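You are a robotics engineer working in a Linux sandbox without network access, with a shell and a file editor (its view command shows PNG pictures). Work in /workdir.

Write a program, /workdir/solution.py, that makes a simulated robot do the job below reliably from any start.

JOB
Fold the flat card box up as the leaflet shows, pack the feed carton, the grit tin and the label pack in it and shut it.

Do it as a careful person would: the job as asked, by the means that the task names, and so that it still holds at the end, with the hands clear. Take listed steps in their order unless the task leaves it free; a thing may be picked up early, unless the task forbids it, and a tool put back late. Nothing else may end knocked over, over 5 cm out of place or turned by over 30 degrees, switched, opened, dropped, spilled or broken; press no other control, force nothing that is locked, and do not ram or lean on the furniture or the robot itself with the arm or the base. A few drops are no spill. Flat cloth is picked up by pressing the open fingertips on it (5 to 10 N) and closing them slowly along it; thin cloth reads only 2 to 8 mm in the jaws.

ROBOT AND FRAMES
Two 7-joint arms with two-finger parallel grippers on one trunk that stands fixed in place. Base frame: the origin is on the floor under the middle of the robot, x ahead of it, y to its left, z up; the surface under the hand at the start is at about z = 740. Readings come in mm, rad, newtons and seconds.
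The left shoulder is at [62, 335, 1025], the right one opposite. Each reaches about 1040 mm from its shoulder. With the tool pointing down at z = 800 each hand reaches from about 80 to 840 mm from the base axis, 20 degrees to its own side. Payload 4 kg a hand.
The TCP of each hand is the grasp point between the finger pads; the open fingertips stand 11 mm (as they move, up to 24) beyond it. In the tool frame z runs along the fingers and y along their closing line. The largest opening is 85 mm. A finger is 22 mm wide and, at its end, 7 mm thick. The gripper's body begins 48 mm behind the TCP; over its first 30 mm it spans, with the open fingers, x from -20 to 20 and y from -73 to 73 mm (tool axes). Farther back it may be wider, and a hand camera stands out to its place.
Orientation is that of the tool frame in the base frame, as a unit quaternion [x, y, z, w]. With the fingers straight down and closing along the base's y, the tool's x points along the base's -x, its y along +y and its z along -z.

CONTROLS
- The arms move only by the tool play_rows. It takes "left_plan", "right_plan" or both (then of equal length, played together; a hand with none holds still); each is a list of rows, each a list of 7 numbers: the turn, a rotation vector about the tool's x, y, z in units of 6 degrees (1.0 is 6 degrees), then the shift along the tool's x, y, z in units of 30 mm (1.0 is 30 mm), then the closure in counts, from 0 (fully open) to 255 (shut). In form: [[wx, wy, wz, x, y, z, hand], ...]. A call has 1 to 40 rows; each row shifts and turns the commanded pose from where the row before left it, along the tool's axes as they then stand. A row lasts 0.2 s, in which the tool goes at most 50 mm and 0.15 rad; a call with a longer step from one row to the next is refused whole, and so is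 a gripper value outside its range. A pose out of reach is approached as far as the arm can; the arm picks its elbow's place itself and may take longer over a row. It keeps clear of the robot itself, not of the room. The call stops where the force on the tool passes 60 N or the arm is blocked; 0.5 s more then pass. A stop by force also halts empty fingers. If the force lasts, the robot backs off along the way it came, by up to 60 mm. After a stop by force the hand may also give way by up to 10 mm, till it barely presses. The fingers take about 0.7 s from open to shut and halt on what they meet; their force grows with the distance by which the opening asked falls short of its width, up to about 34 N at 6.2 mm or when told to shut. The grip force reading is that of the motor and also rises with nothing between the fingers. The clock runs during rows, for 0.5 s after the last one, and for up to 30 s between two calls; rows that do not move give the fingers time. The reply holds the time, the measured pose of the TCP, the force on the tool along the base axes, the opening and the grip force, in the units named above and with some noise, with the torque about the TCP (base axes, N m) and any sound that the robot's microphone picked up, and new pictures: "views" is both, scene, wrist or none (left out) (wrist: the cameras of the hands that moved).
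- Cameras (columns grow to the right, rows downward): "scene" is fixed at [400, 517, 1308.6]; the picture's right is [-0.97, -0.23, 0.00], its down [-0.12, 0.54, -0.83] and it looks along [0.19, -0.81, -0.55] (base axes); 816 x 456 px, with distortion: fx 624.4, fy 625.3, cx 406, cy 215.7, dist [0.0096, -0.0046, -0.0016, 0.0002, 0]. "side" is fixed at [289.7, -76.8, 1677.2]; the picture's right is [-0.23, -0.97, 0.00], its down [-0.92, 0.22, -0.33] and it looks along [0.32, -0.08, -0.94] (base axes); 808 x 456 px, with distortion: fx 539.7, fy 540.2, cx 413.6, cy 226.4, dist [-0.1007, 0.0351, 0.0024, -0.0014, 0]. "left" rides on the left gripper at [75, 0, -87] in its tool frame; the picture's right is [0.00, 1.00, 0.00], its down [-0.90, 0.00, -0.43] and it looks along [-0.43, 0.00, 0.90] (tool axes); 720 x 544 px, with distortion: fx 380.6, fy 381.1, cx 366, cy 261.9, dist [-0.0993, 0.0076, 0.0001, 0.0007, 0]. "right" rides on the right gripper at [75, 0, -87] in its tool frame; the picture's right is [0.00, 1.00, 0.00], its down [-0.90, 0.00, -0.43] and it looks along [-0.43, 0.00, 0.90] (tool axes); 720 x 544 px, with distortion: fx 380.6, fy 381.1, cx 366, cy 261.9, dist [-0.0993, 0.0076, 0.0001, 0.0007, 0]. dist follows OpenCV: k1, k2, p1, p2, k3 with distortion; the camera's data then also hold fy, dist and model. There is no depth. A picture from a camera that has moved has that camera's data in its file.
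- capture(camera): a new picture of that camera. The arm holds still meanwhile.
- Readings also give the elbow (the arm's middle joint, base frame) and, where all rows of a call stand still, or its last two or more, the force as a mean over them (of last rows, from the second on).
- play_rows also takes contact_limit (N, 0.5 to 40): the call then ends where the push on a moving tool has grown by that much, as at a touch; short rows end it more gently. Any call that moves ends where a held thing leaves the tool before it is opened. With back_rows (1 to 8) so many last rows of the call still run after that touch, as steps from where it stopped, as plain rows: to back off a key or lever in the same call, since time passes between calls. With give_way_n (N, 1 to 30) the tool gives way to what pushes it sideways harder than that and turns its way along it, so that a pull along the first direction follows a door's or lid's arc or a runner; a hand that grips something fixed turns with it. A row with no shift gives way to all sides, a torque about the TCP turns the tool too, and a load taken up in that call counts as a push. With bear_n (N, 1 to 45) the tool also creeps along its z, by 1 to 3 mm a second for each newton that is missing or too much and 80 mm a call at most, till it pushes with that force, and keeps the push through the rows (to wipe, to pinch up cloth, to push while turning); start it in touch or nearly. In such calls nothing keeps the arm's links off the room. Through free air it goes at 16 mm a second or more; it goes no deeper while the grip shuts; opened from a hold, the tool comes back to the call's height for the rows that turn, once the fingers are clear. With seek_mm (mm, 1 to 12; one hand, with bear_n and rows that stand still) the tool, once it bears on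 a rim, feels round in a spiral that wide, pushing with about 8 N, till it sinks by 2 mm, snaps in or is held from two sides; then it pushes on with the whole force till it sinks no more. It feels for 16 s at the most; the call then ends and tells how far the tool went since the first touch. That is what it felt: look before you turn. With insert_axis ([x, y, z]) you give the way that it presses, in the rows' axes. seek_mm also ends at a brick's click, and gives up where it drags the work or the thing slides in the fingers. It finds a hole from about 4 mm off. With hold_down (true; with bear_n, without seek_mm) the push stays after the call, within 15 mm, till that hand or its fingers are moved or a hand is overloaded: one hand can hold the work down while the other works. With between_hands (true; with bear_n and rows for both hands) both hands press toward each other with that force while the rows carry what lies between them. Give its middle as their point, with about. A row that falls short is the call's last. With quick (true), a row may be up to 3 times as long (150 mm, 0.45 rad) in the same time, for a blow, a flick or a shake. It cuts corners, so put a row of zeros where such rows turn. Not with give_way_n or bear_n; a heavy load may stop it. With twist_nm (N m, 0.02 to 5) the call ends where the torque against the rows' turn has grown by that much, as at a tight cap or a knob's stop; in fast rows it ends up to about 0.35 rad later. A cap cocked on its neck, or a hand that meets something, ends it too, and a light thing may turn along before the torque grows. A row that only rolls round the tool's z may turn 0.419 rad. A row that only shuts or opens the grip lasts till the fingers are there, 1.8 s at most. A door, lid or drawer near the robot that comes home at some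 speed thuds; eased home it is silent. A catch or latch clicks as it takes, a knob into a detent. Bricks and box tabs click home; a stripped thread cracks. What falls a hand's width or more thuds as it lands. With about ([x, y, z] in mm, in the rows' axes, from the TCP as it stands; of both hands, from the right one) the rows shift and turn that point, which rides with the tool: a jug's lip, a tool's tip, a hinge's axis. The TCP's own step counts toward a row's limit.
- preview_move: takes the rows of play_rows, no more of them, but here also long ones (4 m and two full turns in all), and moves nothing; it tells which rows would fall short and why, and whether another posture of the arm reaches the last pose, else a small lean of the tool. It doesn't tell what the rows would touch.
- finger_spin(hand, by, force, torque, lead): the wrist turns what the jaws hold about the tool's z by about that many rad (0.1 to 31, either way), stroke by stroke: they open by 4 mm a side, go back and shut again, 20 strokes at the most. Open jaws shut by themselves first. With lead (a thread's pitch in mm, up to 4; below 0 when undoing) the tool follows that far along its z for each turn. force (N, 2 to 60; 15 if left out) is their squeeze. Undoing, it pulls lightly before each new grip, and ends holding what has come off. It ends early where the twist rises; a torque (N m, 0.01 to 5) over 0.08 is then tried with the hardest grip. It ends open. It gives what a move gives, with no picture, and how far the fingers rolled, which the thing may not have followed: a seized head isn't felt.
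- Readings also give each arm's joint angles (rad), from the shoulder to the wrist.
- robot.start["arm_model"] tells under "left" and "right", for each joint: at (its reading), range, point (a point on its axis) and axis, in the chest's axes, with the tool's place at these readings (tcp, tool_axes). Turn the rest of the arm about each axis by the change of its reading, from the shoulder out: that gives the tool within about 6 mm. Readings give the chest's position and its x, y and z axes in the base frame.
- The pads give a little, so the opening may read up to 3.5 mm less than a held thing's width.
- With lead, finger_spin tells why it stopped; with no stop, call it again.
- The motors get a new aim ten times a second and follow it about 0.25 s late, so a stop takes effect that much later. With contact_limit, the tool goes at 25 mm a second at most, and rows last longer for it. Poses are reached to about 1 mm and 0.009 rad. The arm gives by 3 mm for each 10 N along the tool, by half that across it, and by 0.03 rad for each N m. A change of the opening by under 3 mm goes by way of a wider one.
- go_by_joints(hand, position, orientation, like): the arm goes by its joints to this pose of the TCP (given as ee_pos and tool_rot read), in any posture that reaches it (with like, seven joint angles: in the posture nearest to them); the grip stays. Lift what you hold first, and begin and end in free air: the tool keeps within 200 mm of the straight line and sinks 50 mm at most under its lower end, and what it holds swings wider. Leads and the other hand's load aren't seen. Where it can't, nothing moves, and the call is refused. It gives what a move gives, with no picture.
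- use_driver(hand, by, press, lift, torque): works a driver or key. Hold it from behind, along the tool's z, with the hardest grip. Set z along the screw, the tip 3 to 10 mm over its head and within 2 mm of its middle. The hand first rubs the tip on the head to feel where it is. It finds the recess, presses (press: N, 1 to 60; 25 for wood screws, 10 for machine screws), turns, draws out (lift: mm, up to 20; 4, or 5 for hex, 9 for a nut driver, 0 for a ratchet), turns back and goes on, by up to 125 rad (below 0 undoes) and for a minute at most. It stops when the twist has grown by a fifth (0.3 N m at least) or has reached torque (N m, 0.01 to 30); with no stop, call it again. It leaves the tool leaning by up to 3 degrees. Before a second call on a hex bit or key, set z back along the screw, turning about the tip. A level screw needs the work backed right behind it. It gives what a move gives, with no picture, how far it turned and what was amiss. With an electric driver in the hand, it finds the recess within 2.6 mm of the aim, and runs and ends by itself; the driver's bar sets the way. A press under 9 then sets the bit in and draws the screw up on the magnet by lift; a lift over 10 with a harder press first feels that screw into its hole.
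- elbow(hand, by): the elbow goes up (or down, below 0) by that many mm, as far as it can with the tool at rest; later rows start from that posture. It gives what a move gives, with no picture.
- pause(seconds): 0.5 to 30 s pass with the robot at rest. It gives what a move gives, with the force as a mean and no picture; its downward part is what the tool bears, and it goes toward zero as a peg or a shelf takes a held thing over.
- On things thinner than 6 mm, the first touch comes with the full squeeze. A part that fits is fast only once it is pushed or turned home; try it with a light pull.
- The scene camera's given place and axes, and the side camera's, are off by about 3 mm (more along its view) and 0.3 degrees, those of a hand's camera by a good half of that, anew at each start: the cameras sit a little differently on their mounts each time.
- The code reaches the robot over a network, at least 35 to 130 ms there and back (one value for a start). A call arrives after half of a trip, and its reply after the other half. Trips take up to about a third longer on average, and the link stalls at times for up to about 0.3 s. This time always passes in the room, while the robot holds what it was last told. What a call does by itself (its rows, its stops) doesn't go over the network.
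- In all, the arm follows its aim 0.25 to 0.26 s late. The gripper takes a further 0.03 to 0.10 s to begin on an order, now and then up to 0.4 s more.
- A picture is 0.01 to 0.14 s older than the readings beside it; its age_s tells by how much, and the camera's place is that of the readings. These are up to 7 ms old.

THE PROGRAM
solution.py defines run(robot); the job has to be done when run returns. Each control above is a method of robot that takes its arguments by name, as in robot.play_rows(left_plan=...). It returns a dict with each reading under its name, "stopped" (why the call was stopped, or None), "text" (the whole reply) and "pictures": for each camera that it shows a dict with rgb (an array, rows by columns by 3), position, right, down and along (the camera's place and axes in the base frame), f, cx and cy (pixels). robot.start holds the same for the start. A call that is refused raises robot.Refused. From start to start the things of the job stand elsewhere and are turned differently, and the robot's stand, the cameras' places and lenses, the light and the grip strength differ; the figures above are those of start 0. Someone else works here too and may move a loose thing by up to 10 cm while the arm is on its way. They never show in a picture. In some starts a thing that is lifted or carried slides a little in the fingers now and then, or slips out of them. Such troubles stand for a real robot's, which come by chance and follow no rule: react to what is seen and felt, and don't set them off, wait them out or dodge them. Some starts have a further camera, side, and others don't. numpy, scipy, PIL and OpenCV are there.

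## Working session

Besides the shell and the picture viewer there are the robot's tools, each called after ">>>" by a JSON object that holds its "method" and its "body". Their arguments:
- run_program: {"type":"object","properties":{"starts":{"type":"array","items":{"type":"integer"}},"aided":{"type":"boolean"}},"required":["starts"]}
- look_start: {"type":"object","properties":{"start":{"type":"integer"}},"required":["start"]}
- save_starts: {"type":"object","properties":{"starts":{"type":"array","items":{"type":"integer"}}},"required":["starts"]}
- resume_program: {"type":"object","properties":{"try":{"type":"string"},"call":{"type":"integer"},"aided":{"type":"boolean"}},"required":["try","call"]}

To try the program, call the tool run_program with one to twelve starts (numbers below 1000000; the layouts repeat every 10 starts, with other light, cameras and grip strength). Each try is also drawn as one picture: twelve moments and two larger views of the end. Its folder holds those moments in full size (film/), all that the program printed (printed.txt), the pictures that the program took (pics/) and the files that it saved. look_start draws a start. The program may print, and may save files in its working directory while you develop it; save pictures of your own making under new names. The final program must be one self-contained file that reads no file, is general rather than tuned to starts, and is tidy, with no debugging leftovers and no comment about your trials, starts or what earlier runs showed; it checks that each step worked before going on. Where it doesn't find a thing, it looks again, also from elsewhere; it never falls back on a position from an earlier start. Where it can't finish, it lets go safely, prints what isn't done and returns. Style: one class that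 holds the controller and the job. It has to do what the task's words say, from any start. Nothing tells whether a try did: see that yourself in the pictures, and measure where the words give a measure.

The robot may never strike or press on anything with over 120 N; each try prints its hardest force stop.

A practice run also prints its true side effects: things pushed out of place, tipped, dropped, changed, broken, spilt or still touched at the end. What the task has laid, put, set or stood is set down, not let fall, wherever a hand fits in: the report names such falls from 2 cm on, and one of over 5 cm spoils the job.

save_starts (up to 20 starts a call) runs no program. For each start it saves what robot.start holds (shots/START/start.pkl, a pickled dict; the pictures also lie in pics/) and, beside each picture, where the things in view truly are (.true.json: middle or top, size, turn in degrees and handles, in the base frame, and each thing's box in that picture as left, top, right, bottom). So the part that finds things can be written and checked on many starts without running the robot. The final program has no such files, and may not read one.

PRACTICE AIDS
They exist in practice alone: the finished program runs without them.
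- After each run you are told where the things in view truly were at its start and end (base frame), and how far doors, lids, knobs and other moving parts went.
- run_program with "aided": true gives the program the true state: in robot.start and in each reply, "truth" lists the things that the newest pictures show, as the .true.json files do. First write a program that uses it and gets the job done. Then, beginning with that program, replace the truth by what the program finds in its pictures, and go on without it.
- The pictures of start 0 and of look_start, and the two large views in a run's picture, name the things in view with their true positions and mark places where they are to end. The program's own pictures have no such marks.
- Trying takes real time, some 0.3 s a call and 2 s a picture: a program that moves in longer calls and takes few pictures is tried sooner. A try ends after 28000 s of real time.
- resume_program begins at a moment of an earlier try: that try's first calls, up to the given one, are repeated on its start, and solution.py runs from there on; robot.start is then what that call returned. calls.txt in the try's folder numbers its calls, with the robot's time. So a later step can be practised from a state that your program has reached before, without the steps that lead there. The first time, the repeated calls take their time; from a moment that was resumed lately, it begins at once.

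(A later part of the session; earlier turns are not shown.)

>>> {"method": "run_program", "body": {"starts": [60,61,62,63,64,65,66,67,68,69], "aided": true}}

```text
start 60: the program ran to its end; ended at 942 s after 507 calls; force stops 0; side effects: kit grit was dropped, not set down; grit tin was let fall 6 cm into its place; picture: runs/058_start60/film.png
truly, at the start (base frame, mm): flat card box middle [523.0, -253.0, 741.0], turned -3.0 degrees; feed carton middle [643.0, 52.0, 749.0], turned 148.0 degrees; flat card box inside top [523.0, -252.0, 743.0], turned -3.0 degrees; grit tin middle [704.0, -104.0, 749.0], turned -10.0 degrees; label pack middle [714.0, -266.0, 749.0], turned -71.0 degrees; flat card box inner wall middle [515.0, -405.0, 741.0], turned to 0.0 degrees (shut 90.0, open 0.0); flat card box wall top middle [517.0, -377.0, 741.0], turned to -0.0 degrees (shut 90.0, open 0.0); flat card box front wall middle [518.0, -349.0, 741.0], turned to -0.0 degrees (shut 90.0, open 0.0); flat card box left front ear middle [412.0, -345.0, 741.0], turned to -0.0 degrees (shut 90.0, open 0.0); flat card box right front ear middle [624.0, -356.0, 741.0], turned to -0.0 degrees (shut 90.0, open 0.0); flat card box lid flap middle [536.0, 20.0, 741.0], turned to 0.0 degrees (shut 90.0, open 0.0); flat card box left side middle [417.0, -248.0, 741.0], turned to -0.0 degrees (shut 90.0, open 0.0); flat card box right side middle [629.0, -258.0, 741.0], turned to -0.0 degrees (shut 90.0, open 0.0); flat card box lid middle [532.0, -66.0, 741.0], turned to -0.0 degrees (shut 90.0, open 0.0); red tray middle [490.0, 315.0, 760.0], turned -90.0 degrees; flat card box left lid wing middle [437.0, -58.0, 741.0], turned to 0.0 degrees (shut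 90.0, open 0.0)
truly, at the end (base frame, mm): flat card box middle [449.0, -154.0, 741.0], turned -24.0 degrees; feed carton middle [413.0, -168.0, 752.0], turned 156.0 degrees; flat card box inside top [450.0, -152.0, 743.0], turned -24.0 degrees; grit tin middle [600.0, -185.0, 749.0], turned 156.0 degrees; label pack middle [462.0, -127.0, 752.0], turned -24.0 degrees; flat card box wall top middle [421.0, -216.0, 791.0], turned to 78.4 degrees (shut 90.0, open 0.0); flat card box left lid wing middle [458.0, 51.0, 760.0], turned to 93.1 degrees (shut 90.0, open 0.0); flat card box lid flap middle [558.0, 88.0, 758.0], turned to 56.7 degrees (shut 90.0, open 0.0); flat card box left front ear middle [373.0, -195.0, 766.0], turned to 89.6 degrees (shut 90.0, open 0.0); flat card box front wall middle [420.0, -219.0, 766.0], turned to 89.5 degrees (shut 90.0, open 0.0); flat card box inner wall middle [423.0, -213.0, 768.0], turned to 100.5 degrees (shut 90.0, open 0.0); flat card box lid middle [526.0, 17.0, 742.0], turned to -0.0 degrees (shut 90.0, open 0.0); flat card box right front ear middle [469.0, -238.0, 767.0], turned to 89.6 degrees (shut 90.0, open 0.0); flat card box left side middle [375.0, -120.0, 766.0], turned to 89.5 degrees (shut 90.0, open 0.0); flat card box right lid wing middle [597.0, -11.0, 760.0], turned to 92.1 degrees (shut 90.0, open 0.0); flat card box left back ear middle [427.0, -70.0, 766.0], turned to 92.8 degrees (shut 90.0, open 0.0)
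truly, parts that move: flat card box inner wall turns from 90 (shut) to 0 (open) degrees: 0 at the start, 0 to 140.5 on the way, 100.5 at the end; flat card box wall top turns from 90 (shut) to 0 (open) degrees: -0 at the start, -0 to 80.6 on the way, 78.4 at the end; flat card box front wall turns from 90 (shut) to 0 (open) degrees: -0 at the start, -0.1 to 90.5 on the way, 89.5 at the end; flat card box left front ear turns from 90 (shut) to 0 (open) degrees: -0 at the start, -16.8 to 149.7 on the way, 89.6 at the end; flat card box right front ear turns from 90 (shut) to 0 (open) degrees: -0 at the start, -11 to 148.4 on the way, 89.6 at the end; flat card box lid flap turns from 90 (shut) to 0 (open) degrees: 0 at the start, 0 to 111.7 on the way, 56.7 at the end; flat card box left side turns from 90 (shut) to 0 (open) degrees: -0 at the start, -0 to 142 on the way, 89.5 at the end; flat card box right side turns from 90 (shut) to 0 (open) degrees: -0 at the start, -0 to 139.8 on the way, 88.6 at the end
  DROP feed carton (array([118.6, 275. ,   8.9]), np.float64(-14.78366474488871), 0)
Setback in packing the feed carton: INDUCED: the held thing left the tool
  at call 246
  DROP grit tin (array([153.5,  34.9,   8.9]), np.float64(-5.768330880993119), 180)
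Setback in packing the grit tin: INDUCED: the held thing left the tool
  at call 292
Setback in packing the grit tin: the grit tin isn't in sight
  at call 329
Setback in packing the grit tin: no hand gets round it
  at call 346
Setback in packing the grit tin: no hand gets round it
  at call 363
FAILED packing the grit tin
  DROP label pack (array([254.7,   6.3,   8.9]), np.float64(-46.85925572144072), 0)
Setback in packing the label pack: INDUCED: the held thing left the tool
  at call 378
Setback in packing the label pack: the jaws haven't got it
  at call 395
Setback in raising the lid: nothing to bear on
  at call 438
Setback in raising the lid: nothing to bear on
  at call 460
Setback in raising the lid: nothing to bear on
  at call 482
Setback in raising the lid: nothing to bear on
  at call 504
Not done: raising the lid; shutting the lid
calls 507 t 942.2

start 61: the program ran to its end; ended at 1129 s after 562 calls; force stops 0; side effects: kit grit was dropped, not set down; grit tin was let fall 4 cm into its place; label pack was let fall 2 cm into its place; picture: runs/058_start61/film.png
truly, at the start (base frame, mm): flat card box middle [533.0, -49.0, 741.0], turned 9.0 degrees; feed carton middle [764.0, 108.0, 749.0], turned 61.0 degrees; flat card box inside top [533.0, -47.0, 743.0], turned 9.0 degrees; grit tin middle [709.0, 216.0, 749.0], turned 13.0 degrees; label pack middle [724.0, -26.0, 749.0], turned -91.0 degrees; flat card box left lid wing middle [409.0, 124.0, 741.0], turned to 0.0 degrees (shut 90.0, open 0.0); flat card box left front ear middle [444.0, -162.0, 741.0], turned to -0.0 degrees (shut 90.0, open 0.0); flat card box lid flap middle [490.0, 221.0, 741.0], turned to 0.0 degrees (shut 90.0, open 0.0); flat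 card box lid middle [504.0, 136.0, 741.0], turned to -0.0 degrees (shut 90.0, open 0.0); flat card box left side middle [428.0, -66.0, 741.0], turned to -0.0 degrees (shut 90.0, open 0.0); flat card box front wall middle [549.0, -144.0, 741.0], turned to -0.0 degrees (shut 90.0, open 0.0); flat card box wall top middle [553.0, -171.0, 741.0], turned to -0.0 degrees (shut 90.0, open 0.0); flat card box left back ear middle [413.0, 29.0, 741.0], turned to 0.0 degrees (shut 90.0, open 0.0); flat card box inner wall middle [557.0, -199.0, 741.0], turned to 0.0 degrees (shut 90.0, open 0.0); flat card box back wall middle [518.0, 46.0, 741.0], turned to -0.0 degrees (shut 90.0, open 0.0); flat card box right lid wing middle [597.0, 154.0, 741.0], turned to 0.0 degrees (shut 90.0, open 0.0)
truly, at the end (base frame, mm): flat card box middle [535.0, -162.0, 741.0], turned 1.0 degrees; feed carton middle [493.0, -208.0, 752.0], turned 1.0 degrees; flat card box inside top [535.0, -161.0, 743.0], turned 1.0 degrees; grit tin middle [538.0, -118.0, 752.0], turned 170.0 degrees; label pack middle [559.0, -149.0, 774.0], turned -119.0 degrees; flat card box wall top middle [536.0, -231.0, 792.0], turned to 72.3 degrees (shut 90.0, open 0.0); flat card box left front ear middle [483.0, -232.0, 767.0], turned to 89.6 degrees (shut 90.0, open 0.0); flat card box inner wall middle [536.0, -227.0, 768.0], turned to 106.5 degrees (shut 90.0, open 0.0); flat card box front wall middle [536.0, -234.0, 766.0], turned to 89.7 degrees (shut 90.0, open 0.0); flat card box lid flap middle [533.0, -73.0, 895.0], turned to 73.4 degrees (shut 90.0, open 0.0); flat card box left side middle [453.0, -164.0, 766.0], turned to 88.5 degrees (shut 90.0, open 0.0); flat card box left lid wing middle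 [457.0, -69.0, 826.0], turned to 91.5 degrees (shut 90.0, open 0.0); flat card box left back ear middle [479.0, -98.0, 767.0], turned to 96.9 degrees (shut 90.0, open 0.0); flat card box lid middle [533.0, -49.0, 824.0], turned to 74.8 degrees (shut 90.0, open 0.0); flat card box right side middle [617.0, -161.0, 766.0], turned to 88.2 degrees (shut 90.0, open 0.0); flat card box right lid wing middle [610.0, -66.0, 826.0], turned to 89.2 degrees (shut 90.0, open 0.0)
truly, parts that move: flat card box left lid wing turns from 90 (shut) to 0 (open) degrees: 0 at the start, 0 to 159.1 on the way, 91.5 at the end; flat card box left front ear turns from 90 (shut) to 0 (open) degrees: -0 at the start, -23.7 to 147.8 on the way, 89.6 at the end; flat card box lid flap turns from 90 (shut) to 0 (open) degrees: 0 at the start, 0 to 129.9 on the way, 73.4 at the end; flat card box lid turns from 90 (shut) to 0 (open) degrees: -0 at the start, -0.4 to 126.6 on the way, 74.8 at the end; flat card box left side turns from 90 (shut) to 0 (open) degrees: -0 at the start, -0 to 144.6 on the way, 88.5 at the end; flat card box front wall turns from 90 (shut) to 0 (open) degrees: -0 at the start, -0.2 to 90.6 on the way, 89.7 at the end; flat card box wall top turns from 90 (shut) to 0 (open) degrees: -0 at the start, -0 to 80.8 on the way, 72.3 at the end; flat card box left back ear turns from 90 (shut) to 0 (open) degrees: 0 at the start, -23.7 to 172 on the way, 96.9 at the end
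  DROP feed carton (array([125.6,  74.9,   8.8]), np.float64(56.36754198047515), 0)
Setback in packing the feed carton: INDUCED: the held thing left the tool
  at call 238
  DROP grit tin (array([22.2, 30.9, 11.8]), np.float64(-8.803104138133449), 180)
Setback in packing the grit tin: INDUCED: the held thing left the tool
  at call 284
Setback in packing the grit tin: the grit tin isn't in sight
  at call 314
Setback in packing the grit tin: the grit tin isn't in sight
  at call 344
Setback in packing the grit tin: the grit tin isn't in sight
  at call 374
FAILED packing the grit tin
  DROP label pack (array([43.5, 20.6, 42.8]), np.float64(46.21225643802569), 23)
Setback in packing the label pack: INDUCED: the held thing left the tool
  at call 391
Setback in packing the label pack: the fingers came down on something
  at call 424
Setback in packing the label pack: the fingers came down on something
  at call 445
Setback in packing the label pack: the fingers came down on something
  at call 460
FAILED packing the label pack
Setback in shutting the lid: it has sprung open
  at call 501
Setback in shutting the lid: the flap has come down on the front wall
  at call 528
Setback in shutting the lid: the box can't be made out
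  at call 543
Setback in shutting the lid: the box can't be made out
  at call 558
Not done: shutting the lid
calls 562 t 1129.2

start 62: the program ran to its end; ended at 1168 s after 589 calls; force stops 0; side effects: kit feed was dropped, not set down; feed carton was let fall 6 cm into its place; picture: runs/058_start62/film.png
truly, at the start (base frame, mm): flat card box middle [658.0, -100.0, 741.0], turned -178.0 degrees; feed carton middle [669.0, 166.0, 749.0], turned 99.0 degrees; flat card box inside top [658.0, -102.0, 743.0], turned -178.0 degrees; grit tin middle [774.0, 182.0, 749.0], turned 176.0 degrees; label pack middle [832.0, 28.0, 749.0], turned 89.0 degrees; red tray middle [640.0, 465.0, 760.0], turned -90.0 degrees; flat card box inner wall middle [653.0, 51.0, 741.0], turned to 0.0 degrees (shut 90.0, open 0.0); flat card box right front ear middle [549.0, -6.0, 741.0], turned to -0.0 degrees (shut 90.0, open 0.0); flat card box wall top middle [654.0, 24.0, 741.0], turned to -0.0 degrees (shut 90.0, open 0.0); flat card box right side middle [551.0, -103.0, 741.0], turned to -0.0 degrees (shut 90.0, open 0.0); flat card box right back ear middle [555.0, -199.0, 741.0], turned to 0.0 degrees (shut 90.0, open 0.0); flat card box front wall middle [655.0, -4.0, 741.0], turned to -0.0 degrees (shut 90.0, open 0.0); flat card box right lid wing middle [568.0, -293.0, 741.0], turned to 0.0 degrees (shut 90.0, open 0.0); flat card box back wall middle [660.0, -196.0, 741.0], turned to -0.0 degrees (shut 90.0, open 0.0); flat card box left front ear middle [761.0, 1.0, 741.0], turned to -0.0 degrees (shut 90.0, open 0.0); flat card box lid middle [663.0, -287.0, 741.0], turned to 0.0 degrees (shut 90.0, open 0.0)
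truly, at the end (base frame, mm): flat card box middle [550.0, -106.0, 741.0], turned 174.0 degrees; flat card box inside top [550.0, -108.0, 743.0], turned 174.0 degrees; label pack middle [545.0, -136.0, 752.0], turned -7.0 degrees; flat card box wall top middle [558.0, -38.0, 791.0], turned to 78.5 degrees (shut 90.0, open 0.0); flat card box lid flap middle [557.0, -47.0, 782.0], turned to 90.4 degrees (shut 90.0, open 0.0); flat card box front wall middle [558.0, -35.0, 766.0], turned to 89.5 degrees (shut 90.0, open 0.0); flat card box inner wall middle [557.0, -42.0, 768.0], turned to 100.5 degrees (shut 90.0, open 0.0); flat card box right lid wing middle [473.0, -101.0, 778.0], turned to 87.8 degrees (shut 90.0, open 0.0); flat card box lid middle [549.0, -114.0, 796.0], turned to 88.0 degrees (shut 90.0, open 0.0); flat card box right side middle [469.0, -97.0, 766.0], turned to 89.6 degrees (shut 90.0, open 0.0); flat card box right back ear middle [489.0, -168.0, 766.0], turned to 89.4 degrees (shut 90.0, open 0.0); flat card box back wall middle [542.0, -179.0, 766.0], turned to 87.0 degrees (shut 90.0, open 0.0); flat card box left lid wing middle [626.0, -118.0, 778.0], turned to 91.4 degrees (shut 90.0, open 0.0); flat card box left back ear middle [597.0, -180.0, 767.0], turned to 89.3 degrees (shut 90.0, open 0.0); flat card box left side middle [632.0, -115.0, 766.0], turned to 88.7 degrees (shut 90.0, open 0.0); purple t-shirt middle [664.0, -580.0, 770.0]
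truly, parts that move: flat card box inner wall turns from 90 (shut) to 0 (open) degrees: 0 at the start, 0 to 144.8 on the way, 100.5 at the end; flat card box right front ear turns from 90 (shut) to 0 (open) degrees: -0 at the start, -16.7 to 149.3 on the way, 89.6 at the end; flat card box wall top turns from 90 (shut) to 0 (open) degrees: -0 at the start, -0 to 80.4 on the way, 78.5 at the end; flat card box right side turns from 90 (shut) to 0 (open) degrees: -0 at the start, -0 to 142 on the way, 89.6 at the end; flat card box right back ear turns from 90 (shut) to 0 (open) degrees: 0 at the start, -16.7 to 170.7 on the way, 89.4 at the end; flat card box front wall turns from 90 (shut) to 0 (open) degrees: -0 at the start, -0.2 to 90.7 on the way, 89.5 at the end; flat card box right lid wing turns from 90 (shut) to 0 (open) degrees: 0 at the start, 0 to 152.9 on the way, 87.8 at the end; flat card box back wall turns from 90 (shut) to 0 (open) degrees: -0 at the start, -0.9 to 90.7 on the way, 87 at the end
  DROP feed carton (array([  9.9, -40.1,  11.9]), np.float64(3.3133488195832683), 0)
Setback in packing the feed carton: INDUCED: the held thing left the tool
  at call 232
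Setback in packing the feed carton: no hand gets round it
  at call 303
Setback in packing the feed carton: no hand gets round it
  at call 379
Setback in packing the feed carton: no hand gets round it
  at call 442
FAILED packing the feed carton
  DROP grit tin (array([190.7, -83.3,   8.9]), np.float64(-6.485478874384199), 0)
Setback in packing the grit tin: INDUCED: the held thing left the tool
  at call 457
  DROP label pack (array([203.4,  49.8,   8.9]), np.float64(85.50782263885213), 0)
Setback in packing the label pack: INDUCED: the held thing left the tool
  at call 515
The box is folded, packed and shut.
calls 589 t 1168.4

start 63: the program ran to its end; ended at 836 s after 394 calls; force stops 0; side effects: none; picture: runs/058_start63/film.png
truly, at the start (base frame, mm): flat card box middle [645.0, -249.0, 741.0], turned -176.0 degrees; feed carton middle [709.0, 132.0, 749.0], turned 33.0 degrees; flat card box inside top [645.0, -250.0, 743.0], turned -176.0 degrees; grit tin middle [650.0, 24.0, 749.0], turned 1.0 degrees; label pack middle [797.0, -161.0, 749.0], turned 92.0 degrees; flat card box right side middle [539.0, -255.0, 741.0], turned to -0.0 degrees (shut 90.0, open 0.0); flat card box right front ear middle [533.0, -158.0, 741.0], turned to -0.0 degrees (shut 90.0, open 0.0); flat card box right back ear middle [545.0, -351.0, 741.0], turned to 0.0 degrees (shut 90.0, open 0.0); flat card box front wall middle [639.0, -153.0, 741.0], turned to -0.0 degrees (shut 90.0, open 0.0); flat card box back wall middle [651.0, -345.0, 741.0], turned to -0.0 degrees (shut 90.0, open 0.0); flat card box wall top middle [637.0, -125.0, 741.0], turned to -0.0 degrees (shut 90.0, open 0.0); red tray middle [540.0, 365.0, 760.0], turned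 -90.0 degrees; flat card box right lid wing middle [562.0, -445.0, 741.0], turned to 0.0 degrees (shut 90.0, open 0.0); flat card box inner wall middle [636.0, -97.0, 741.0], turned to 0.0 degrees (shut 90.0, open 0.0); flat card box lid middle [657.0, -436.0, 741.0], turned to 0.0 degrees (shut 90.0, open 0.0); flat card box left side middle [751.0, -242.0, 741.0], turned to -0.0 degrees (shut 90.0, open 0.0)
truly, at the end (base frame, mm): flat card box middle [534.0, -148.0, 741.0], turned -169.0 degrees; feed carton middle [503.0, -127.0, 752.0], turned 11.0 degrees; grit tin middle [572.0, -119.0, 752.0], turned 3.0 degrees; label pack middle [541.0, -177.0, 752.0], turned 12.0 degrees; flat card box wall top middle [521.0, -81.0, 791.0], turned to 78.0 degrees (shut 90.0, open 0.0); flat card box front wall middle [520.0, -78.0, 766.0], turned to 89.6 degrees (shut 90.0, open 0.0); flat card box inner wall middle [521.0, -85.0, 768.0], turned to 101.0 degrees (shut 90.0, open 0.0); flat card box lid flap middle [522.0, -89.0, 770.0], turned to 86.9 degrees (shut 90.0, open 0.0); flat card box right lid wing middle [460.0, -167.0, 772.0], turned to 90.9 degrees (shut 90.0, open 0.0); flat card box lid middle [536.0, -155.0, 790.0], turned to 92.8 degrees (shut 90.0, open 0.0); flat card box right side middle [454.0, -164.0, 766.0], turned to 89.3 degrees (shut 90.0, open 0.0); flat card box right back ear middle [494.0, -226.0, 766.0], turned to 89.8 degrees (shut 90.0, open 0.0); flat card box back wall middle [548.0, -219.0, 766.0], turned to 87.5 degrees (shut 90.0, open 0.0); flat card box left lid wing middle [611.0, -137.0, 772.0], turned to 89.6 degrees (shut 90.0, open 0.0); flat card box left side middle [614.0, -132.0, 766.0], turned to 89.3 degrees (shut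 90.0, open 0.0); purple t-shirt middle [564.0, -680.0, 770.0]
truly, parts that move: flat card box right side turns from 90 (shut) to 0 (open) degrees: -0 at the start, -0 to 144.2 on the way, 89.3 at the end; flat card box right front ear turns from 90 (shut) to 0 (open) degrees: -0 at the start, -22.5 to 148.5 on the way, 89.6 at the end; flat card box right back ear turns from 90 (shut) to 0 (open) degrees: 0 at the start, -22.5 to 172 on the way, 89.8 at the end; flat card box front wall turns from 90 (shut) to 0 (open) degrees: -0 at the start, -0.2 to 91.5 on the way, 89.6 at the end; flat card box back wall turns from 90 (shut) to 0 (open) degrees: -0 at the start, -0.7 to 90.6 on the way, 87.5 at the end; flat card box wall top turns from 90 (shut) to 0 (open) degrees: -0 at the start, -0 to 79.9 on the way, 78 at the end; flat card box right lid wing turns from 90 (shut) to 0 (open) degrees: 0 at the start, 0 to 159 on the way, 90.9 at the end; flat card box inner wall turns from 90 (shut) to 0 (open) degrees: 0 at the start, 0 to 146.9 on the way, 101 at the end
  DROP feed carton (array([ 203. , -214.1,    9. ]), np.float64(21.440879285698202), 0)
Setback in packing the feed carton: INDUCED: the held thing left the tool
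  at call 241
  DROP grit tin (array([ 147.4, -152.9,    9. ]), np.float64(-8.541845172959142), 0)
Setback in packing the grit tin: INDUCED: the held thing left the tool
  at call 285
  DROP label pack (array([266.7,  60.7,   9. ]), np.float64(80.39409924320515), 0)
Setback in packing the label pack: INDUCED: the held thing left the tool
  at call 329
The box is folded, packed and shut.
calls 394 t 835.4

start 64: the program ran to its end; ended at 847 s after 416 calls; force stops 0; side effects: label pack was let fall 3 cm into its place; picture: runs/058_start64/film.png
truly, at the start (base frame, mm): flat card box middle [608.0, -63.0, 741.0], turned 13.0 degrees; feed carton middle [746.0, 172.0, 749.0], turned 88.0 degrees; flat card box inside top [608.0, -62.0, 743.0], turned 13.0 degrees; grit tin middle [782.0, -36.0, 749.0], turned -80.0 degrees; label pack middle [676.0, -314.0, 749.0], turned -167.0 degrees; flat card box left front ear middle [527.0, -182.0, 741.0], turned to -0.0 degrees (shut 90.0, open 0.0); flat card box left side middle [505.0, -87.0, 741.0], turned to -0.0 degrees (shut 90.0, open 0.0); flat card box wall top middle [636.0, -184.0, 741.0], turned to -0.0 degrees (shut 90.0, open 0.0); flat card box inner wall middle [643.0, -211.0, 741.0], turned to 0.0 degrees (shut 90.0, open 0.0); flat card box front wall middle [630.0, -157.0, 741.0], turned to -0.0 degrees (shut 90.0, open 0.0); flat card box left lid wing middle [473.0, 101.0, 741.0], turned to 0.0 degrees (shut 90.0, open 0.0); flat card box lid flap middle [547.0, 203.0, 741.0], turned to 0.0 degrees (shut 90.0, open 0.0); flat card box lid middle [566.0, 119.0, 741.0], turned to -0.0 degrees (shut 90.0, open 0.0); flat card box left back ear middle [484.0, 6.0,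 741.0], turned to 0.0 degrees (shut 90.0, open 0.0); flat card box back wall middle [587.0, 30.0, 741.0], turned to -0.0 degrees (shut 90.0, open 0.0); flat card box right front ear middle [734.0, -134.0, 741.0], turned to -0.0 degrees (shut 90.0, open 0.0)
truly, at the end (base frame, mm): flat card box middle [531.0, -85.0, 741.0], turned 0.0 degrees; feed carton middle [505.0, -113.0, 752.0], turned 0.0 degrees; flat card box inside top [531.0, -83.0, 743.0], turned 0.0 degrees; grit tin middle [574.0, -107.0, 752.0], turned -86.0 degrees; label pack middle [551.0, -94.0, 770.0], turned -177.0 degrees; flat card box wall top middle [531.0, -154.0, 791.0], turned to 78.7 degrees (shut 90.0, open 0.0); flat card box left front ear middle [478.0, -153.0, 766.0], turned to 89.6 degrees (shut 90.0, open 0.0); flat card box lid flap middle [531.0, -145.0, 774.0], turned to 88.4 degrees (shut 90.0, open 0.0); flat card box front wall middle [531.0, -157.0, 766.0], turned to 89.5 degrees (shut 90.0, open 0.0); flat card box inner wall middle [531.0, -150.0, 768.0], turned to 100.3 degrees (shut 90.0, open 0.0); flat card box right front ear middle [583.0, -154.0, 766.0], turned to 89.6 degrees (shut 90.0, open 0.0); flat card box left lid wing middle [455.0, -81.0, 774.0], turned to 93.7 degrees (shut 90.0, open 0.0); flat card box lid middle [531.0, -78.0, 792.0], turned to 91.0 degrees (shut 90.0, open 0.0); flat card box left side middle [449.0, -85.0, 766.0], turned to 89.1 degrees (shut 90.0, open 0.0); flat card box left back ear middle [477.0, -17.0, 766.0], turned to 89.4 degrees (shut 90.0, open 0.0); flat card box back wall middle [531.0, -12.0, 766.0], turned to 87.3 degrees (shut 90.0, open 0.0)
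truly, parts that move: flat card box left front ear turns from 90 (shut) to 0 (open) degrees: -0 at the start, -21.2 to 148.9 on the way, 89.6 at the end; flat card box left side turns from 90 (shut) to 0 (open) degrees: -0 at the start, -0 to 143.7 on the way, 89.1 at the end; flat card box wall top turns from 90 (shut) to 0 (open) degrees: -0 at the start, -0 to 80.7 on the way, 78.7 at the end; flat card box inner wall turns from 90 (shut) to 0 (open) degrees: 0 at the start, 0 to 144.1 on the way, 100.3 at the end; flat card box front wall turns from 90 (shut) to 0 (open) degrees: -0 at the start, -0.1 to 90.5 on the way, 89.5 at the end; flat card box left lid wing turns from 90 (shut) to 0 (open) degrees: 0 at the start, 0 to 163.3 on the way, 93.7 at the end; flat card box lid flap turns from 90 (shut) to 0 (open) degrees: 0 at the start, 0 to 121.2 on the way, 88.4 at the end; flat card box lid turns from 90 (shut) to 0 (open) degrees: -0 at the start, -0.3 to 91.1 on the way, 91 at the end
  DROP feed carton (array([214.3, 257.3,   8.7]), np.float64(88.82194394934612), 0)
Setback in packing the feed carton: INDUCED: the held thing left the tool
  at call 213
  DROP grit tin (array([133.9,  12.4,   8.7]), np.float64(-88.14414061083963), 0)
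Setback in packing the grit tin: INDUCED: the held thing left the tool
  at call 259
  DROP label pack (array([20. , -8.3, 29.7]), np.float64(2.8693943176281493), 0)
Setback in packing the label pack: INDUCED: the held thing left the tool
  at call 305
Setback in packing the label pack: the fingers came down on something
  at call 328
Setback in packing the label pack: the fingers came down on something
  at call 351
Setback in packing the label pack: the fingers came down on something
  at call 374
FAILED packing the label pack
The box is folded, packed and shut.
calls 416 t 847.2

start 65: the program ran to its end; ended at 816 s after 379 calls; force stops 0; side effects: none; picture: runs/058_start65/film.png
truly, at the start (base frame, mm): flat card box middle [512.0, -74.0, 741.0], turned -18.0 degrees; feed carton middle [727.0, 192.0, 749.0], turned 67.0 degrees; flat card box inside top [513.0, -72.0, 743.0], turned -18.0 degrees; grit tin middle [739.0, 83.0, 749.0], turned -93.0 degrees; label pack middle [630.0, -259.0, 749.0], turned -81.0 degrees; flat card box inner wall middle [464.0, -218.0, 741.0], turned to 0.0 degrees (shut 90.0, open 0.0); flat card box wall top middle [473.0, -191.0, 741.0], turned to -0.0 degrees (shut 90.0, open 0.0); flat card box left lid wing middle [482.0, 137.0, 741.0], turned to 0.0 degrees (shut 90.0, open 0.0); flat card box front wall middle [482.0, -165.0, 741.0], turned to -0.0 degrees (shut 90.0, open 0.0); flat card box lid flap middle [599.0, 186.0, 741.0], turned to 0.0 degrees (shut 90.0, open 0.0); flat card box lid middle [571.0, 104.0, 741.0], turned to -0.0 degrees (shut 90.0, open 0.0); flat card box right front ear middle [582.0, -200.0, 741.0], turned to -0.0 degrees (shut 90.0, open 0.0); flat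 card box left back ear middle [442.0, 51.0, 741.0], turned to 0.0 degrees (shut 90.0, open 0.0); flat card box left front ear middle [381.0, -133.0, 741.0], turned to -0.0 degrees (shut 90.0, open 0.0); flat card box back wall middle [543.0, 18.0, 741.0], turned to -0.0 degrees (shut 90.0, open 0.0); flat card box right lid wing middle [663.0, 77.0, 741.0], turned to 0.0 degrees (shut 90.0, open 0.0)
truly, at the end (base frame, mm): flat card box middle [510.0, -89.0, 741.0], turned 0.0 degrees; feed carton middle [482.0, -118.0, 752.0], turned 0.0 degrees; flat card box inside top [511.0, -88.0, 743.0], turned 0.0 degrees; grit tin middle [554.0, -110.0, 752.0], turned -92.0 degrees; label pack middle [512.0, -61.0, 752.0], turned 0.0 degrees; flat card box wall top middle [510.0, -158.0, 791.0], turned to 78.4 degrees (shut 90.0, open 0.0); flat card box left front ear middle [458.0, -157.0, 766.0], turned to 89.6 degrees (shut 90.0, open 0.0); flat card box front wall middle [510.0, -161.0, 766.0], turned to 89.5 degrees (shut 90.0, open 0.0); flat card box inner wall middle [510.0, -154.0, 768.0], turned to 100.6 degrees (shut 90.0, open 0.0); flat card box lid flap middle [510.0, -150.0, 770.0], turned to 87.2 degrees (shut 90.0, open 0.0); flat card box right front ear middle [563.0, -158.0, 766.0], turned to 89.6 degrees (shut 90.0, open 0.0); flat card box left lid wing middle [434.0, -85.0, 772.0], turned to 92.0 degrees (shut 90.0, open 0.0); flat card box lid middle [511.0, -82.0, 790.0], turned to 92.5 degrees (shut 90.0, open 0.0); flat card box left side middle [429.0, -89.0, 766.0], turned to 89.5 degrees (shut 90.0, open 0.0); flat card box left back ear middle [457.0, -21.0, 766.0], turned to 89.5 degrees (shut 90.0, open 0.0); flat card box back wall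 middle [511.0, -17.0, 766.0], turned to 87.6 degrees (shut 90.0, open 0.0)
truly, parts that move: flat card box inner wall turns from 90 (shut) to 0 (open) degrees: 0 at the start, 0 to 143.5 on the way, 100.6 at the end; flat card box wall top turns from 90 (shut) to 0 (open) degrees: -0 at the start, -0 to 80.3 on the way, 78.4 at the end; flat card box left lid wing turns from 90 (shut) to 0 (open) degrees: 0 at the start, 0 to 160.6 on the way, 92 at the end; flat card box front wall turns from 90 (shut) to 0 (open) degrees: -0 at the start, -0.2 to 90.6 on the way, 89.5 at the end; flat card box lid flap turns from 90 (shut) to 0 (open) degrees: 0 at the start, 0 to 117.8 on the way, 87.2 at the end; flat card box lid turns from 90 (shut) to 0 (open) degrees: -0 at the start, -0.2 to 92.5 on the way, 92.5 at the end; flat card box right front ear turns from 90 (shut) to 0 (open) degrees: -0 at the start, -12.8 to 148.8 on the way, 89.6 at the end; flat card box left back ear turns from 90 (shut) to 0 (open) degrees: 0 at the start, -17.8 to 170.9 on the way, 89.5 at the end
  DROP feed carton (array([105.8, 191.8,   9.1]), np.float64(73.65037397446616), 0)
Setback in packing the feed carton: INDUCED: the held thing left the tool
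  at call 213
  DROP grit tin (array([115. ,  51.9,   9.1]), np.float64(88.9830989304022), 0)
Setback in packing the grit tin: INDUCED: the held thing left the tool
  at call 270
  DROP label pack (array([  62.9, -181. ,    9.1]), np.float64(-87.89019830288379), 0)
Setback in packing the label pack: INDUCED: the held thing left the tool
  at call 314
The box is folded, packed and shut.
calls 379 t 815.8

start 66: the program ran to its end; ended at 1062 s after 529 calls; force stops 0; side effects: kit grit was dropped, not set down; grit tin was let fall 5 cm into its place; picture: runs/058_start66/film.png
truly, at the start (base frame, mm): flat card box middle [601.0, 90.0, 741.0], turned 172.0 degrees; feed carton middle [792.0, 202.0, 749.0], turned -114.0 degrees; flat card box inside top [601.0, 88.0, 743.0], turned 172.0 degrees; grit tin middle [811.0, -68.0, 749.0], turned -93.0 degrees; label pack middle [732.0, -230.0, 749.0], turned -55.0 degrees; flat card box right front ear middle [511.0, 202.0, 741.0], turned to -0.0 degrees (shut 90.0, open 0.0); flat card box lid flap middle [561.0, -181.0, 741.0], turned to 0.0 degrees (shut 90.0, open 0.0); flat card box right lid wing middle [479.0, -85.0, 741.0], turned to 0.0 degrees (shut 90.0, open 0.0); flat card box inner wall middle [623.0, 240.0, 741.0], turned to 0.0 degrees (shut 90.0, open 0.0); flat card box wall top middle [619.0, 213.0, 741.0], turned to -0.0 degrees (shut 90.0, open 0.0); flat card box lid middle [574.0, -95.0, 741.0], turned to 0.0 degrees (shut 90.0, open 0.0); flat card box right side middle [496.0, 105.0, 741.0], turned to -0.0 degrees (shut 90.0, open 0.0); flat card box front wall middle [615.0, 185.0, 741.0], turned to -0.0 degrees (shut 90.0, open 0.0); flat card box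 left lid wing middle [668.0, -112.0, 741.0], turned to 0.0 degrees (shut 90.0, open 0.0); red tray middle [590.0, 465.0, 760.0], turned -90.0 degrees; flat card box right back ear middle [483.0, 11.0, 741.0], turned to 0.0 degrees (shut 90.0, open 0.0)
truly, at the end (base frame, mm): flat card box middle [531.0, 56.0, 741.0], turned -167.0 degrees; feed carton middle [499.0, 76.0, 752.0], turned 12.0 degrees; flat card box wall top middle [516.0, 123.0, 791.0], turned to 79.1 degrees (shut 90.0, open 0.0); flat card box front wall middle [516.0, 126.0, 766.0], turned to 89.5 degrees (shut 90.0, open 0.0); flat card box lid flap middle [518.0, 115.0, 771.0], turned to 87.2 degrees (shut 90.0, open 0.0); flat card box inner wall middle [517.0, 119.0, 768.0], turned to 99.9 degrees (shut 90.0, open 0.0); flat card box right lid wing middle [458.0, 35.0, 772.0], turned to 91.7 degrees (shut 90.0, open 0.0); flat card box lid middle [533.0, 49.0, 791.0], turned to 92.4 degrees (shut 90.0, open 0.0); flat card box right side middle [452.0, 38.0, 766.0], turned to 89.2 degrees (shut 90.0, open 0.0); flat card box right back ear middle [494.0, -23.0, 766.0], turned to 89.7 degrees (shut 90.0, open 0.0); flat card box back wall middle [548.0, -15.0, 766.0], turned to 87.4 degrees (shut 90.0, open 0.0); flat card box left lid wing middle [607.0, 69.0, 772.0], turned to 92.8 degrees (shut 90.0, open 0.0); flat card box left side middle [611.0, 74.0, 766.0], turned to 89.2 degrees (shut 90.0, open 0.0); red tray middle [590.0, 465.0, 760.0], turned -90.0 degrees; purple t-shirt middle [614.0, -580.0, 770.0]
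truly, parts that move: flat card box right front ear turns from 90 (shut) to 0 (open) degrees: -0 at the start, -19.4 to 150.6 on the way, 89.6 at the end; flat card box lid flap turns from 90 (shut) to 0 (open) degrees: 0 at the start, 0 to 117.6 on the way, 87.2 at the end; flat card box right lid wing turns from 90 (shut) to 0 (open) degrees: 0 at the start, 0 to 160.2 on the way, 91.7 at the end; flat card box inner wall turns from 90 (shut) to 0 (open) degrees: 0 at the start, 0 to 148.4 on the way, 99.9 at the end; flat card box wall top turns from 90 (shut) to 0 (open) degrees: -0 at the start, -0 to 81 on the way, 79.1 at the end; flat card box lid turns from 90 (shut) to 0 (open) degrees: 0 at the start, -0.6 to 92.4 on the way, 92.4 at the end; flat card box right side turns from 90 (shut) to 0 (open) degrees: -0 at the start, -0 to 143 on the way, 89.2 at the end; flat card box front wall turns from 90 (shut) to 0 (open) degrees: -0 at the start, -0.2 to 90.6 on the way, 89.5 at the end
  DROP feed carton (array([148.2, -77.9,   8.9]), np.float64(30.59047536824417), 180)
Setback in packing the feed carton: INDUCED: the held thing left the tool
  at call 233
Setback in packing the feed carton: the jaws haven't got it
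  at call 250
  DROP grit tin (array([37.9, 29.6, 11.9]), np.float64(-71.45862867459479), 180)
Setback in packing the grit tin: INDUCED: the held thing left the tool
  at call 296
Setback in packing the grit tin: the grit tin isn't in sight
  at call 327
Setback in packing the grit tin: the grit tin isn't in sight
  at call 358
Setback in packing the grit tin: the grit tin isn't in sight
  at call 389
FAILED packing the grit tin
  DROP label pack (array([116.5, 204.5,  12.9]), np.float64(-86.53786784327235), 90)
Setback in packing the label pack: INDUCED: the held thing left the tool
  at call 406
Setback in packing the label pack: it doesn't lie at its spot
  at call 450
Setback in packing the label pack: the jaws haven't got it
  at call 469
Setback in packing the label pack: the jaws haven't got it
  at call 488
FAILED packing the label pack
The box is folded, packed and shut.
calls 529 t 1061.9

start 67: the program ran to its end; ended at 953 s after 466 calls; force stops 0; side effects: kit grit was dropped, not set down; grit tin was let fall 4 cm into its place; label pack was let fall 2 cm into its place; picture: runs/058_start67/film.png
truly, at the start (base frame, mm): flat card box middle [576.0, -68.0, 741.0], turned 175.0 degrees; feed carton middle [691.0, 177.0, 749.0], turned 178.0 degrees; flat card box inside top [575.0, -70.0, 743.0], turned 175.0 degrees; grit tin middle [774.0, -88.0, 749.0], turned -1.0 degrees; label pack middle [792.0, 111.0, 749.0], turned 71.0 degrees; red tray middle [590.0, 415.0, 760.0], turned -90.0 degrees; flat card box inner wall middle [590.0, 83.0, 741.0], turned to 0.0 degrees (shut 90.0, open 0.0); flat card box wall top middle [587.0, 55.0, 741.0], turned to -0.0 degrees (shut 90.0, open 0.0); flat card box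 right back ear middle [461.0, -154.0, 741.0], turned to 0.0 degrees (shut 90.0, open 0.0); flat card box front wall middle [585.0, 28.0, 741.0], turned to -0.0 degrees (shut 90.0, open 0.0); flat card box right front ear middle [479.0, 39.0, 741.0], turned to -0.0 degrees (shut 90.0, open 0.0); flat card box right side middle [470.0, -58.0, 741.0], turned to -0.0 degrees (shut 90.0, open 0.0); flat card box right lid wing middle [463.0, -249.0, 741.0], turned to 0.0 degrees (shut 90.0, open 0.0); flat card box back wall middle [567.0, -164.0, 741.0], turned to -0.0 degrees (shut 90.0, open 0.0); flat card box lid middle [558.0, -255.0, 741.0], turned to 0.0 degrees (shut 90.0, open 0.0); flat card box left front ear middle [690.0, 19.0, 741.0], turned to -0.0 degrees (shut 90.0, open 0.0)
truly, at the end (base frame, mm): flat card box middle [530.0, -65.0, 741.0], turned 180.0 degrees; feed carton middle [506.0, -37.0, 761.0], turned -180.0 degrees; grit tin middle [623.0, -72.0, 765.0], turned -94.0 degrees; label pack middle [534.0, -95.0, 752.0], turned 0.0 degrees; flat card box wall top middle [530.0, 4.0, 791.0], turned to 78.7 degrees (shut 90.0, open 0.0); flat card box front wall middle [530.0, 7.0, 766.0], turned to 89.5 degrees (shut 90.0, open 0.0); flat card box inner wall middle [530.0, 0.0, 768.0], turned to 100.3 degrees (shut 90.0, open 0.0); flat card box lid flap middle [530.0, -4.0, 769.0], turned to 86.9 degrees (shut 90.0, open 0.0); flat card box right lid wing middle [454.0, -68.0, 771.0], turned to 91.4 degrees (shut 90.0, open 0.0); flat card box lid middle [530.0, -71.0, 790.0], turned to 92.9 degrees (shut 90.0, open 0.0); flat card box right side middle [448.0, -64.0, 766.0], turned to 89.3 degrees (shut 90.0, open 0.0); flat card box right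 back ear middle [476.0, -133.0, 766.0], turned to 89.4 degrees (shut 90.0, open 0.0); flat card box back wall middle [530.0, -137.0, 766.0], turned to 87.8 degrees (shut 90.0, open 0.0); flat card box left lid wing middle [607.0, -69.0, 771.0], turned to 90.9 degrees (shut 90.0, open 0.0); flat card box left side middle [612.0, -65.0, 766.0], turned to 89.3 degrees (shut 90.0, open 0.0); purple t-shirt middle [613.0, -630.0, 770.0]
truly, parts that move: flat card box inner wall turns from 90 (shut) to 0 (open) degrees: 0 at the start, 0 to 147.6 on the way, 100.3 at the end; flat card box wall top turns from 90 (shut) to 0 (open) degrees: -0 at the start, -0.1 to 80.6 on the way, 78.7 at the end; flat card box right back ear turns from 90 (shut) to 0 (open) degrees: 0 at the start, -21.5 to 171.6 on the way, 89.4 at the end; flat card box front wall turns from 90 (shut) to 0 (open) degrees: -0 at the start, -0.2 to 90.6 on the way, 89.5 at the end; flat card box right front ear turns from 90 (shut) to 0 (open) degrees: -0 at the start, -21.5 to 148.8 on the way, 89.6 at the end; flat card box right side turns from 90 (shut) to 0 (open) degrees: -0 at the start, -0 to 143.8 on the way, 89.3 at the end; flat card box right lid wing turns from 90 (shut) to 0 (open) degrees: 0 at the start, 0 to 159.7 on the way, 91.4 at the end; flat card box back wall turns from 90 (shut) to 0 (open) degrees: -0 at the start, -1.1 to 90.6 on the way, 87.8 at the end
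  DROP feed carton (array([ 52.8, -88.3,  18. ]), np.float64(-0.09264583968416673), 90)
Setback in packing the feed carton: INDUCED: the held thing left the tool
  at call 222
  DROP grit tin (array([92.4,  1.9, 25. ]), np.float64(81.98549691131336), 91)
Setback in packing the grit tin: INDUCED: the held thing left the tool
  at call 284
Setback in packing the grit tin: the grit tin isn't in sight
  at call 315
Setback in packing the grit tin: the grit tin isn't in sight
  at call 346
Setback in packing the grit tin: the grit tin isn't in sight
  at call 377
FAILED packing the grit tin
  DROP label pack (array([36.9,  0.8, 36. ]), np.float64(16.913620062212516), 30)
Setback in packing the label pack: INDUCED: the held thing left the tool
  at call 394
The box is folded, packed and shut.
calls 466 t 953.1

start 68: the program ran to its end; ended at 1246 s after 594 calls; force stops 0; side effects: kit feed was dropped, not set down; feed carton was let fall 6 cm into its place; picture: runs/058_start68/film.png
truly, at the start (base frame, mm): flat card box middle [543.0, -9.0, 741.0], turned 179.0 degrees; feed carton middle [729.0, 120.0, 749.0], turned 158.0 degrees; flat card box inside top [543.0, -11.0, 743.0], turned 179.0 degrees; grit tin middle [748.0, 40.0, 749.0], turned 23.0 degrees; label pack middle [741.0, -59.0, 749.0], turned 75.0 degrees; flat card box inner wall middle [545.0, 143.0, 741.0], turned to 0.0 degrees (shut 90.0, open 0.0); flat card box wall top middle [545.0, 115.0, 741.0], turned to -0.0 degrees (shut 90.0, open 0.0); flat card box front wall middle [544.0, 87.0, 741.0], turned to -0.0 degrees (shut 90.0, open 0.0); flat card box right front ear middle [438.0, 90.0, 741.0], turned to -0.0 degrees (shut 90.0, open 0.0); flat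 card box right back ear middle [435.0, -103.0, 741.0], turned to 0.0 degrees (shut 90.0, open 0.0); flat card box right lid wing middle [444.0, -198.0, 741.0], turned to 0.0 degrees (shut 90.0, open 0.0); flat card box left front ear middle [650.0, 87.0, 741.0], turned to -0.0 degrees (shut 90.0, open 0.0); flat card box back wall middle [541.0, -105.0, 741.0], turned to -0.0 degrees (shut 90.0, open 0.0); flat card box lid middle [540.0, -196.0, 741.0], turned to 0.0 degrees (shut 90.0, open 0.0); flat card box right side middle [437.0, -7.0, 741.0], turned to -0.0 degrees (shut 90.0, open 0.0); red tray middle [540.0, 465.0, 760.0], turned -90.0 degrees
truly, at the end (base frame, mm): flat card box middle [453.0, -164.0, 741.0], turned 167.0 degrees; feed carton middle [472.0, -124.0, 752.0], turned 168.0 degrees; flat card box inside top [453.0, -166.0, 743.0], turned 167.0 degrees; grit tin middle [496.0, -169.0, 761.0], turned 31.0 degrees; label pack middle [447.0, -197.0, 752.0], turned -13.0 degrees; flat card box wall top middle [468.0, -97.0, 791.0], turned to 79.0 degrees (shut 90.0, open 0.0); flat card box lid flap middle [466.0, -106.0, 782.0], turned to 90.4 degrees (shut 90.0, open 0.0); flat card box front wall middle [469.0, -94.0, 766.0], turned to 89.5 degrees (shut 90.0, open 0.0); flat card box inner wall middle [468.0, -101.0, 768.0], turned to 100.1 degrees (shut 90.0, open 0.0); flat card box right lid wing middle [378.0, -151.0, 778.0], turned to 90.9 degrees (shut 90.0, open 0.0); flat card box lid middle [452.0, -172.0, 796.0], turned to 88.0 degrees (shut 90.0, open 0.0); flat card box right side middle [374.0, -147.0, 766.0], turned to 89.7 degrees (shut 90.0, open 0.0); flat card box right back ear middle [386.0, -219.0, 766.0], turned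 to 89.4 degrees (shut 90.0, open 0.0); flat card box back wall middle [438.0, -235.0, 766.0], turned to 87.0 degrees (shut 90.0, open 0.0); flat card box left lid wing middle [527.0, -184.0, 778.0], turned to 93.5 degrees (shut 90.0, open 0.0); flat card box left back ear middle [492.0, -243.0, 767.0], turned to 89.3 degrees (shut 90.0, open 0.0)
truly, parts that move: flat card box inner wall turns from 90 (shut) to 0 (open) degrees: 0 at the start, 0 to 142 on the way, 100.1 at the end; flat card box wall top turns from 90 (shut) to 0 (open) degrees: -0 at the start, -0 to 80.9 on the way, 79 at the end; flat card box front wall turns from 90 (shut) to 0 (open) degrees: -0 at the start, -0.1 to 90.6 on the way, 89.5 at the end; flat card box right front ear turns from 90 (shut) to 0 (open) degrees: -0 at the start, -16.8 to 149.5 on the way, 89.6 at the end; flat card box right back ear turns from 90 (shut) to 0 (open) degrees: 0 at the start, -16.8 to 172 on the way, 89.4 at the end; flat card box right lid wing turns from 90 (shut) to 0 (open) degrees: 0 at the start, 0 to 158.7 on the way, 90.9 at the end; flat card box left front ear turns from 90 (shut) to 0 (open) degrees: -0 at the start, -11.5 to 149.6 on the way, 89.6 at the end; flat card box back wall turns from 90 (shut) to 0 (open) degrees: -0 at the start, -1 to 90.6 on the way, 87 at the end
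  DROP feed carton (array([ 10.6, -42.6,  11.9]), np.float64(-0.6314581109582207), 0)
Setback in packing the feed carton: INDUCED: the held thing left the tool
  at call 212
Setback in packing the feed carton: no hand gets round it
  at call 308
Setback in packing the feed carton: no hand gets round it
  at call 381
Setback in packing the feed carton: no hand gets round it
  at call 454
FAILED packing the feed carton
  DROP grit tin (array([ 165.6, -160.4,    8.9]), np.float64(36.25322679025189), 0)
Setback in packing the grit tin: INDUCED: the held thing left the tool
  at call 471
  DROP label pack (array([ 261.9, -166.5,    8.9]), np.float64(88.16171013795616), 0)
Setback in packing the label pack: INDUCED: the held thing left the tool
  at call 529
The box is folded, packed and shut.
calls 594 t 1246.3

start 69: the program ran to its end; ended at 880 s after 434 calls; force stops 0; side effects: grit tin was let fall 4 cm into its place; picture: runs/058_start69/film.png
truly, at the start (base frame, mm): flat card box middle [470.0, 14.0, 741.0], turned -179.0 degrees; feed carton middle [697.0, 65.0, 749.0], turned 150.0 degrees; flat card box inside top [470.0, 12.0, 743.0], turned -179.0 degrees; grit tin middle [661.0, -39.0, 749.0], turned -87.0 degrees; label pack middle [702.0, -180.0, 749.0], turned -69.0 degrees; flat card box inner wall middle [466.0, 165.0, 741.0], turned to 0.0 degrees (shut 90.0, open 0.0); flat card box wall top middle [467.0, 138.0, 741.0], turned to -0.0 degrees (shut 90.0, open 0.0); red tray middle [490.0, 365.0, 760.0], turned -90.0 degrees; flat card box front wall middle [467.0, 110.0, 741.0], turned to -0.0 degrees (shut 90.0, open 0.0); flat card box lid flap middle [476.0, -260.0, 741.0], turned to 0.0 degrees (shut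 90.0, open 0.0); flat card box left front ear middle [573.0, 114.0, 741.0], turned to -0.0 degrees (shut 90.0, open 0.0); flat card box lid middle [474.0, -173.0, 741.0], turned to 0.0 degrees (shut 90.0, open 0.0); flat card box right front ear middle [361.0, 109.0, 741.0], turned to -0.0 degrees (shut 90.0, open 0.0); flat card box right lid wing middle [379.0, -179.0, 741.0], turned to 0.0 degrees (shut 90.0, open 0.0); flat card box left lid wing middle [570.0, -174.0, 741.0], turned to 0.0 degrees (shut 90.0, open 0.0); flat card box left side middle [576.0, 16.0, 741.0], turned to -0.0 degrees (shut 90.0, open 0.0)
truly, at the end (base frame, mm): flat card box middle [499.0, -80.0, 741.0], turned 180.0 degrees; feed carton middle [472.0, -52.0, 761.0], turned 179.0 degrees; flat card box inside top [499.0, -82.0, 743.0], turned 180.0 degrees; grit tin middle [545.0, -46.0, 767.0], turned -67.0 degrees; label pack middle [502.0, -112.0, 752.0], turned -1.0 degrees; flat card box wall top middle [499.0, -12.0, 791.0], turned to 78.8 degrees (shut 90.0, open 0.0); flat card box lid flap middle [499.0, -20.0, 774.0], turned to 88.6 degrees (shut 90.0, open 0.0); flat card box front wall middle [499.0, -9.0, 766.0], turned to 89.5 degrees (shut 90.0, open 0.0); flat card box inner wall middle [499.0, -16.0, 768.0], turned to 100.2 degrees (shut 90.0, open 0.0); flat card box right lid wing middle [422.0, -83.0, 774.0], turned to 89.7 degrees (shut 90.0, open 0.0); flat card box lid middle [499.0, -88.0, 792.0], turned to 90.9 degrees (shut 90.0, open 0.0); flat card box right side middle [417.0, -80.0, 766.0], turned to 89.3 degrees (shut 90.0, open 0.0); flat card box right back ear middle [444.0, -149.0, 766.0], turned to 89.5 degrees (shut 90.0, open 0.0); flat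 card box back wall middle [498.0, -153.0, 766.0], turned to 87.6 degrees (shut 90.0, open 0.0); flat card box left lid wing middle [575.0, -85.0, 774.0], turned to 92.9 degrees (shut 90.0, open 0.0); flat card box left side middle [581.0, -81.0, 766.0], turned to 89.1 degrees (shut 90.0, open 0.0)
truly, parts that move: flat card box inner wall turns from 90 (shut) to 0 (open) degrees: 0 at the start, 0 to 143.4 on the way, 100.2 at the end; flat card box wall top turns from 90 (shut) to 0 (open) degrees: -0 at the start, -0 to 80.8 on the way, 78.8 at the end; flat card box front wall turns from 90 (shut) to 0 (open) degrees: -0 at the start, -0.2 to 90.5 on the way, 89.5 at the end; flat card box lid flap turns from 90 (shut) to 0 (open) degrees: 0 at the start, 0 to 121.2 on the way, 88.6 at the end; flat card box left front ear turns from 90 (shut) to 0 (open) degrees: -0 at the start, -11 to 149.1 on the way, 89.6 at the end; flat card box lid turns from 90 (shut) to 0 (open) degrees: 0 at the start, -0.2 to 90.9 on the way, 90.9 at the end; flat card box right front ear turns from 90 (shut) to 0 (open) degrees: -0 at the start, -16.8 to 146.5 on the way, 89.6 at the end; flat card box right lid wing turns from 90 (shut) to 0 (open) degrees: 0 at the start, 0 to 156.3 on the way, 89.7 at the end
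  DROP feed carton (array([ 82.2, -93.3,  17.8]), np.float64(-4.536491278551495), 90)
Setback in packing the feed carton: INDUCED: the held thing left the tool
  at call 217
  DROP grit tin (array([41.4, -4.1, 26.8]), np.float64(88.36081522636539), 83)
Setback in packing the grit tin: INDUCED: the held thing left the tool
  at call 274
Setback in packing the grit tin: no hand gets round it
  at call 294
Setback in packing the grit tin: the grit tin isn't in sight
  at call 323
Setback in packing the grit tin: the grit tin isn't in sight
  at call 351
FAILED packing the grit tin
  DROP label pack (array([138.1,  76.4,   8.8]), np.float64(-66.75706006355688), 0)
Setback in packing the label pack: INDUCED: the held thing left the tool
  at call 368
The box is folded, packed and shut.
calls 434 t 880.4
```

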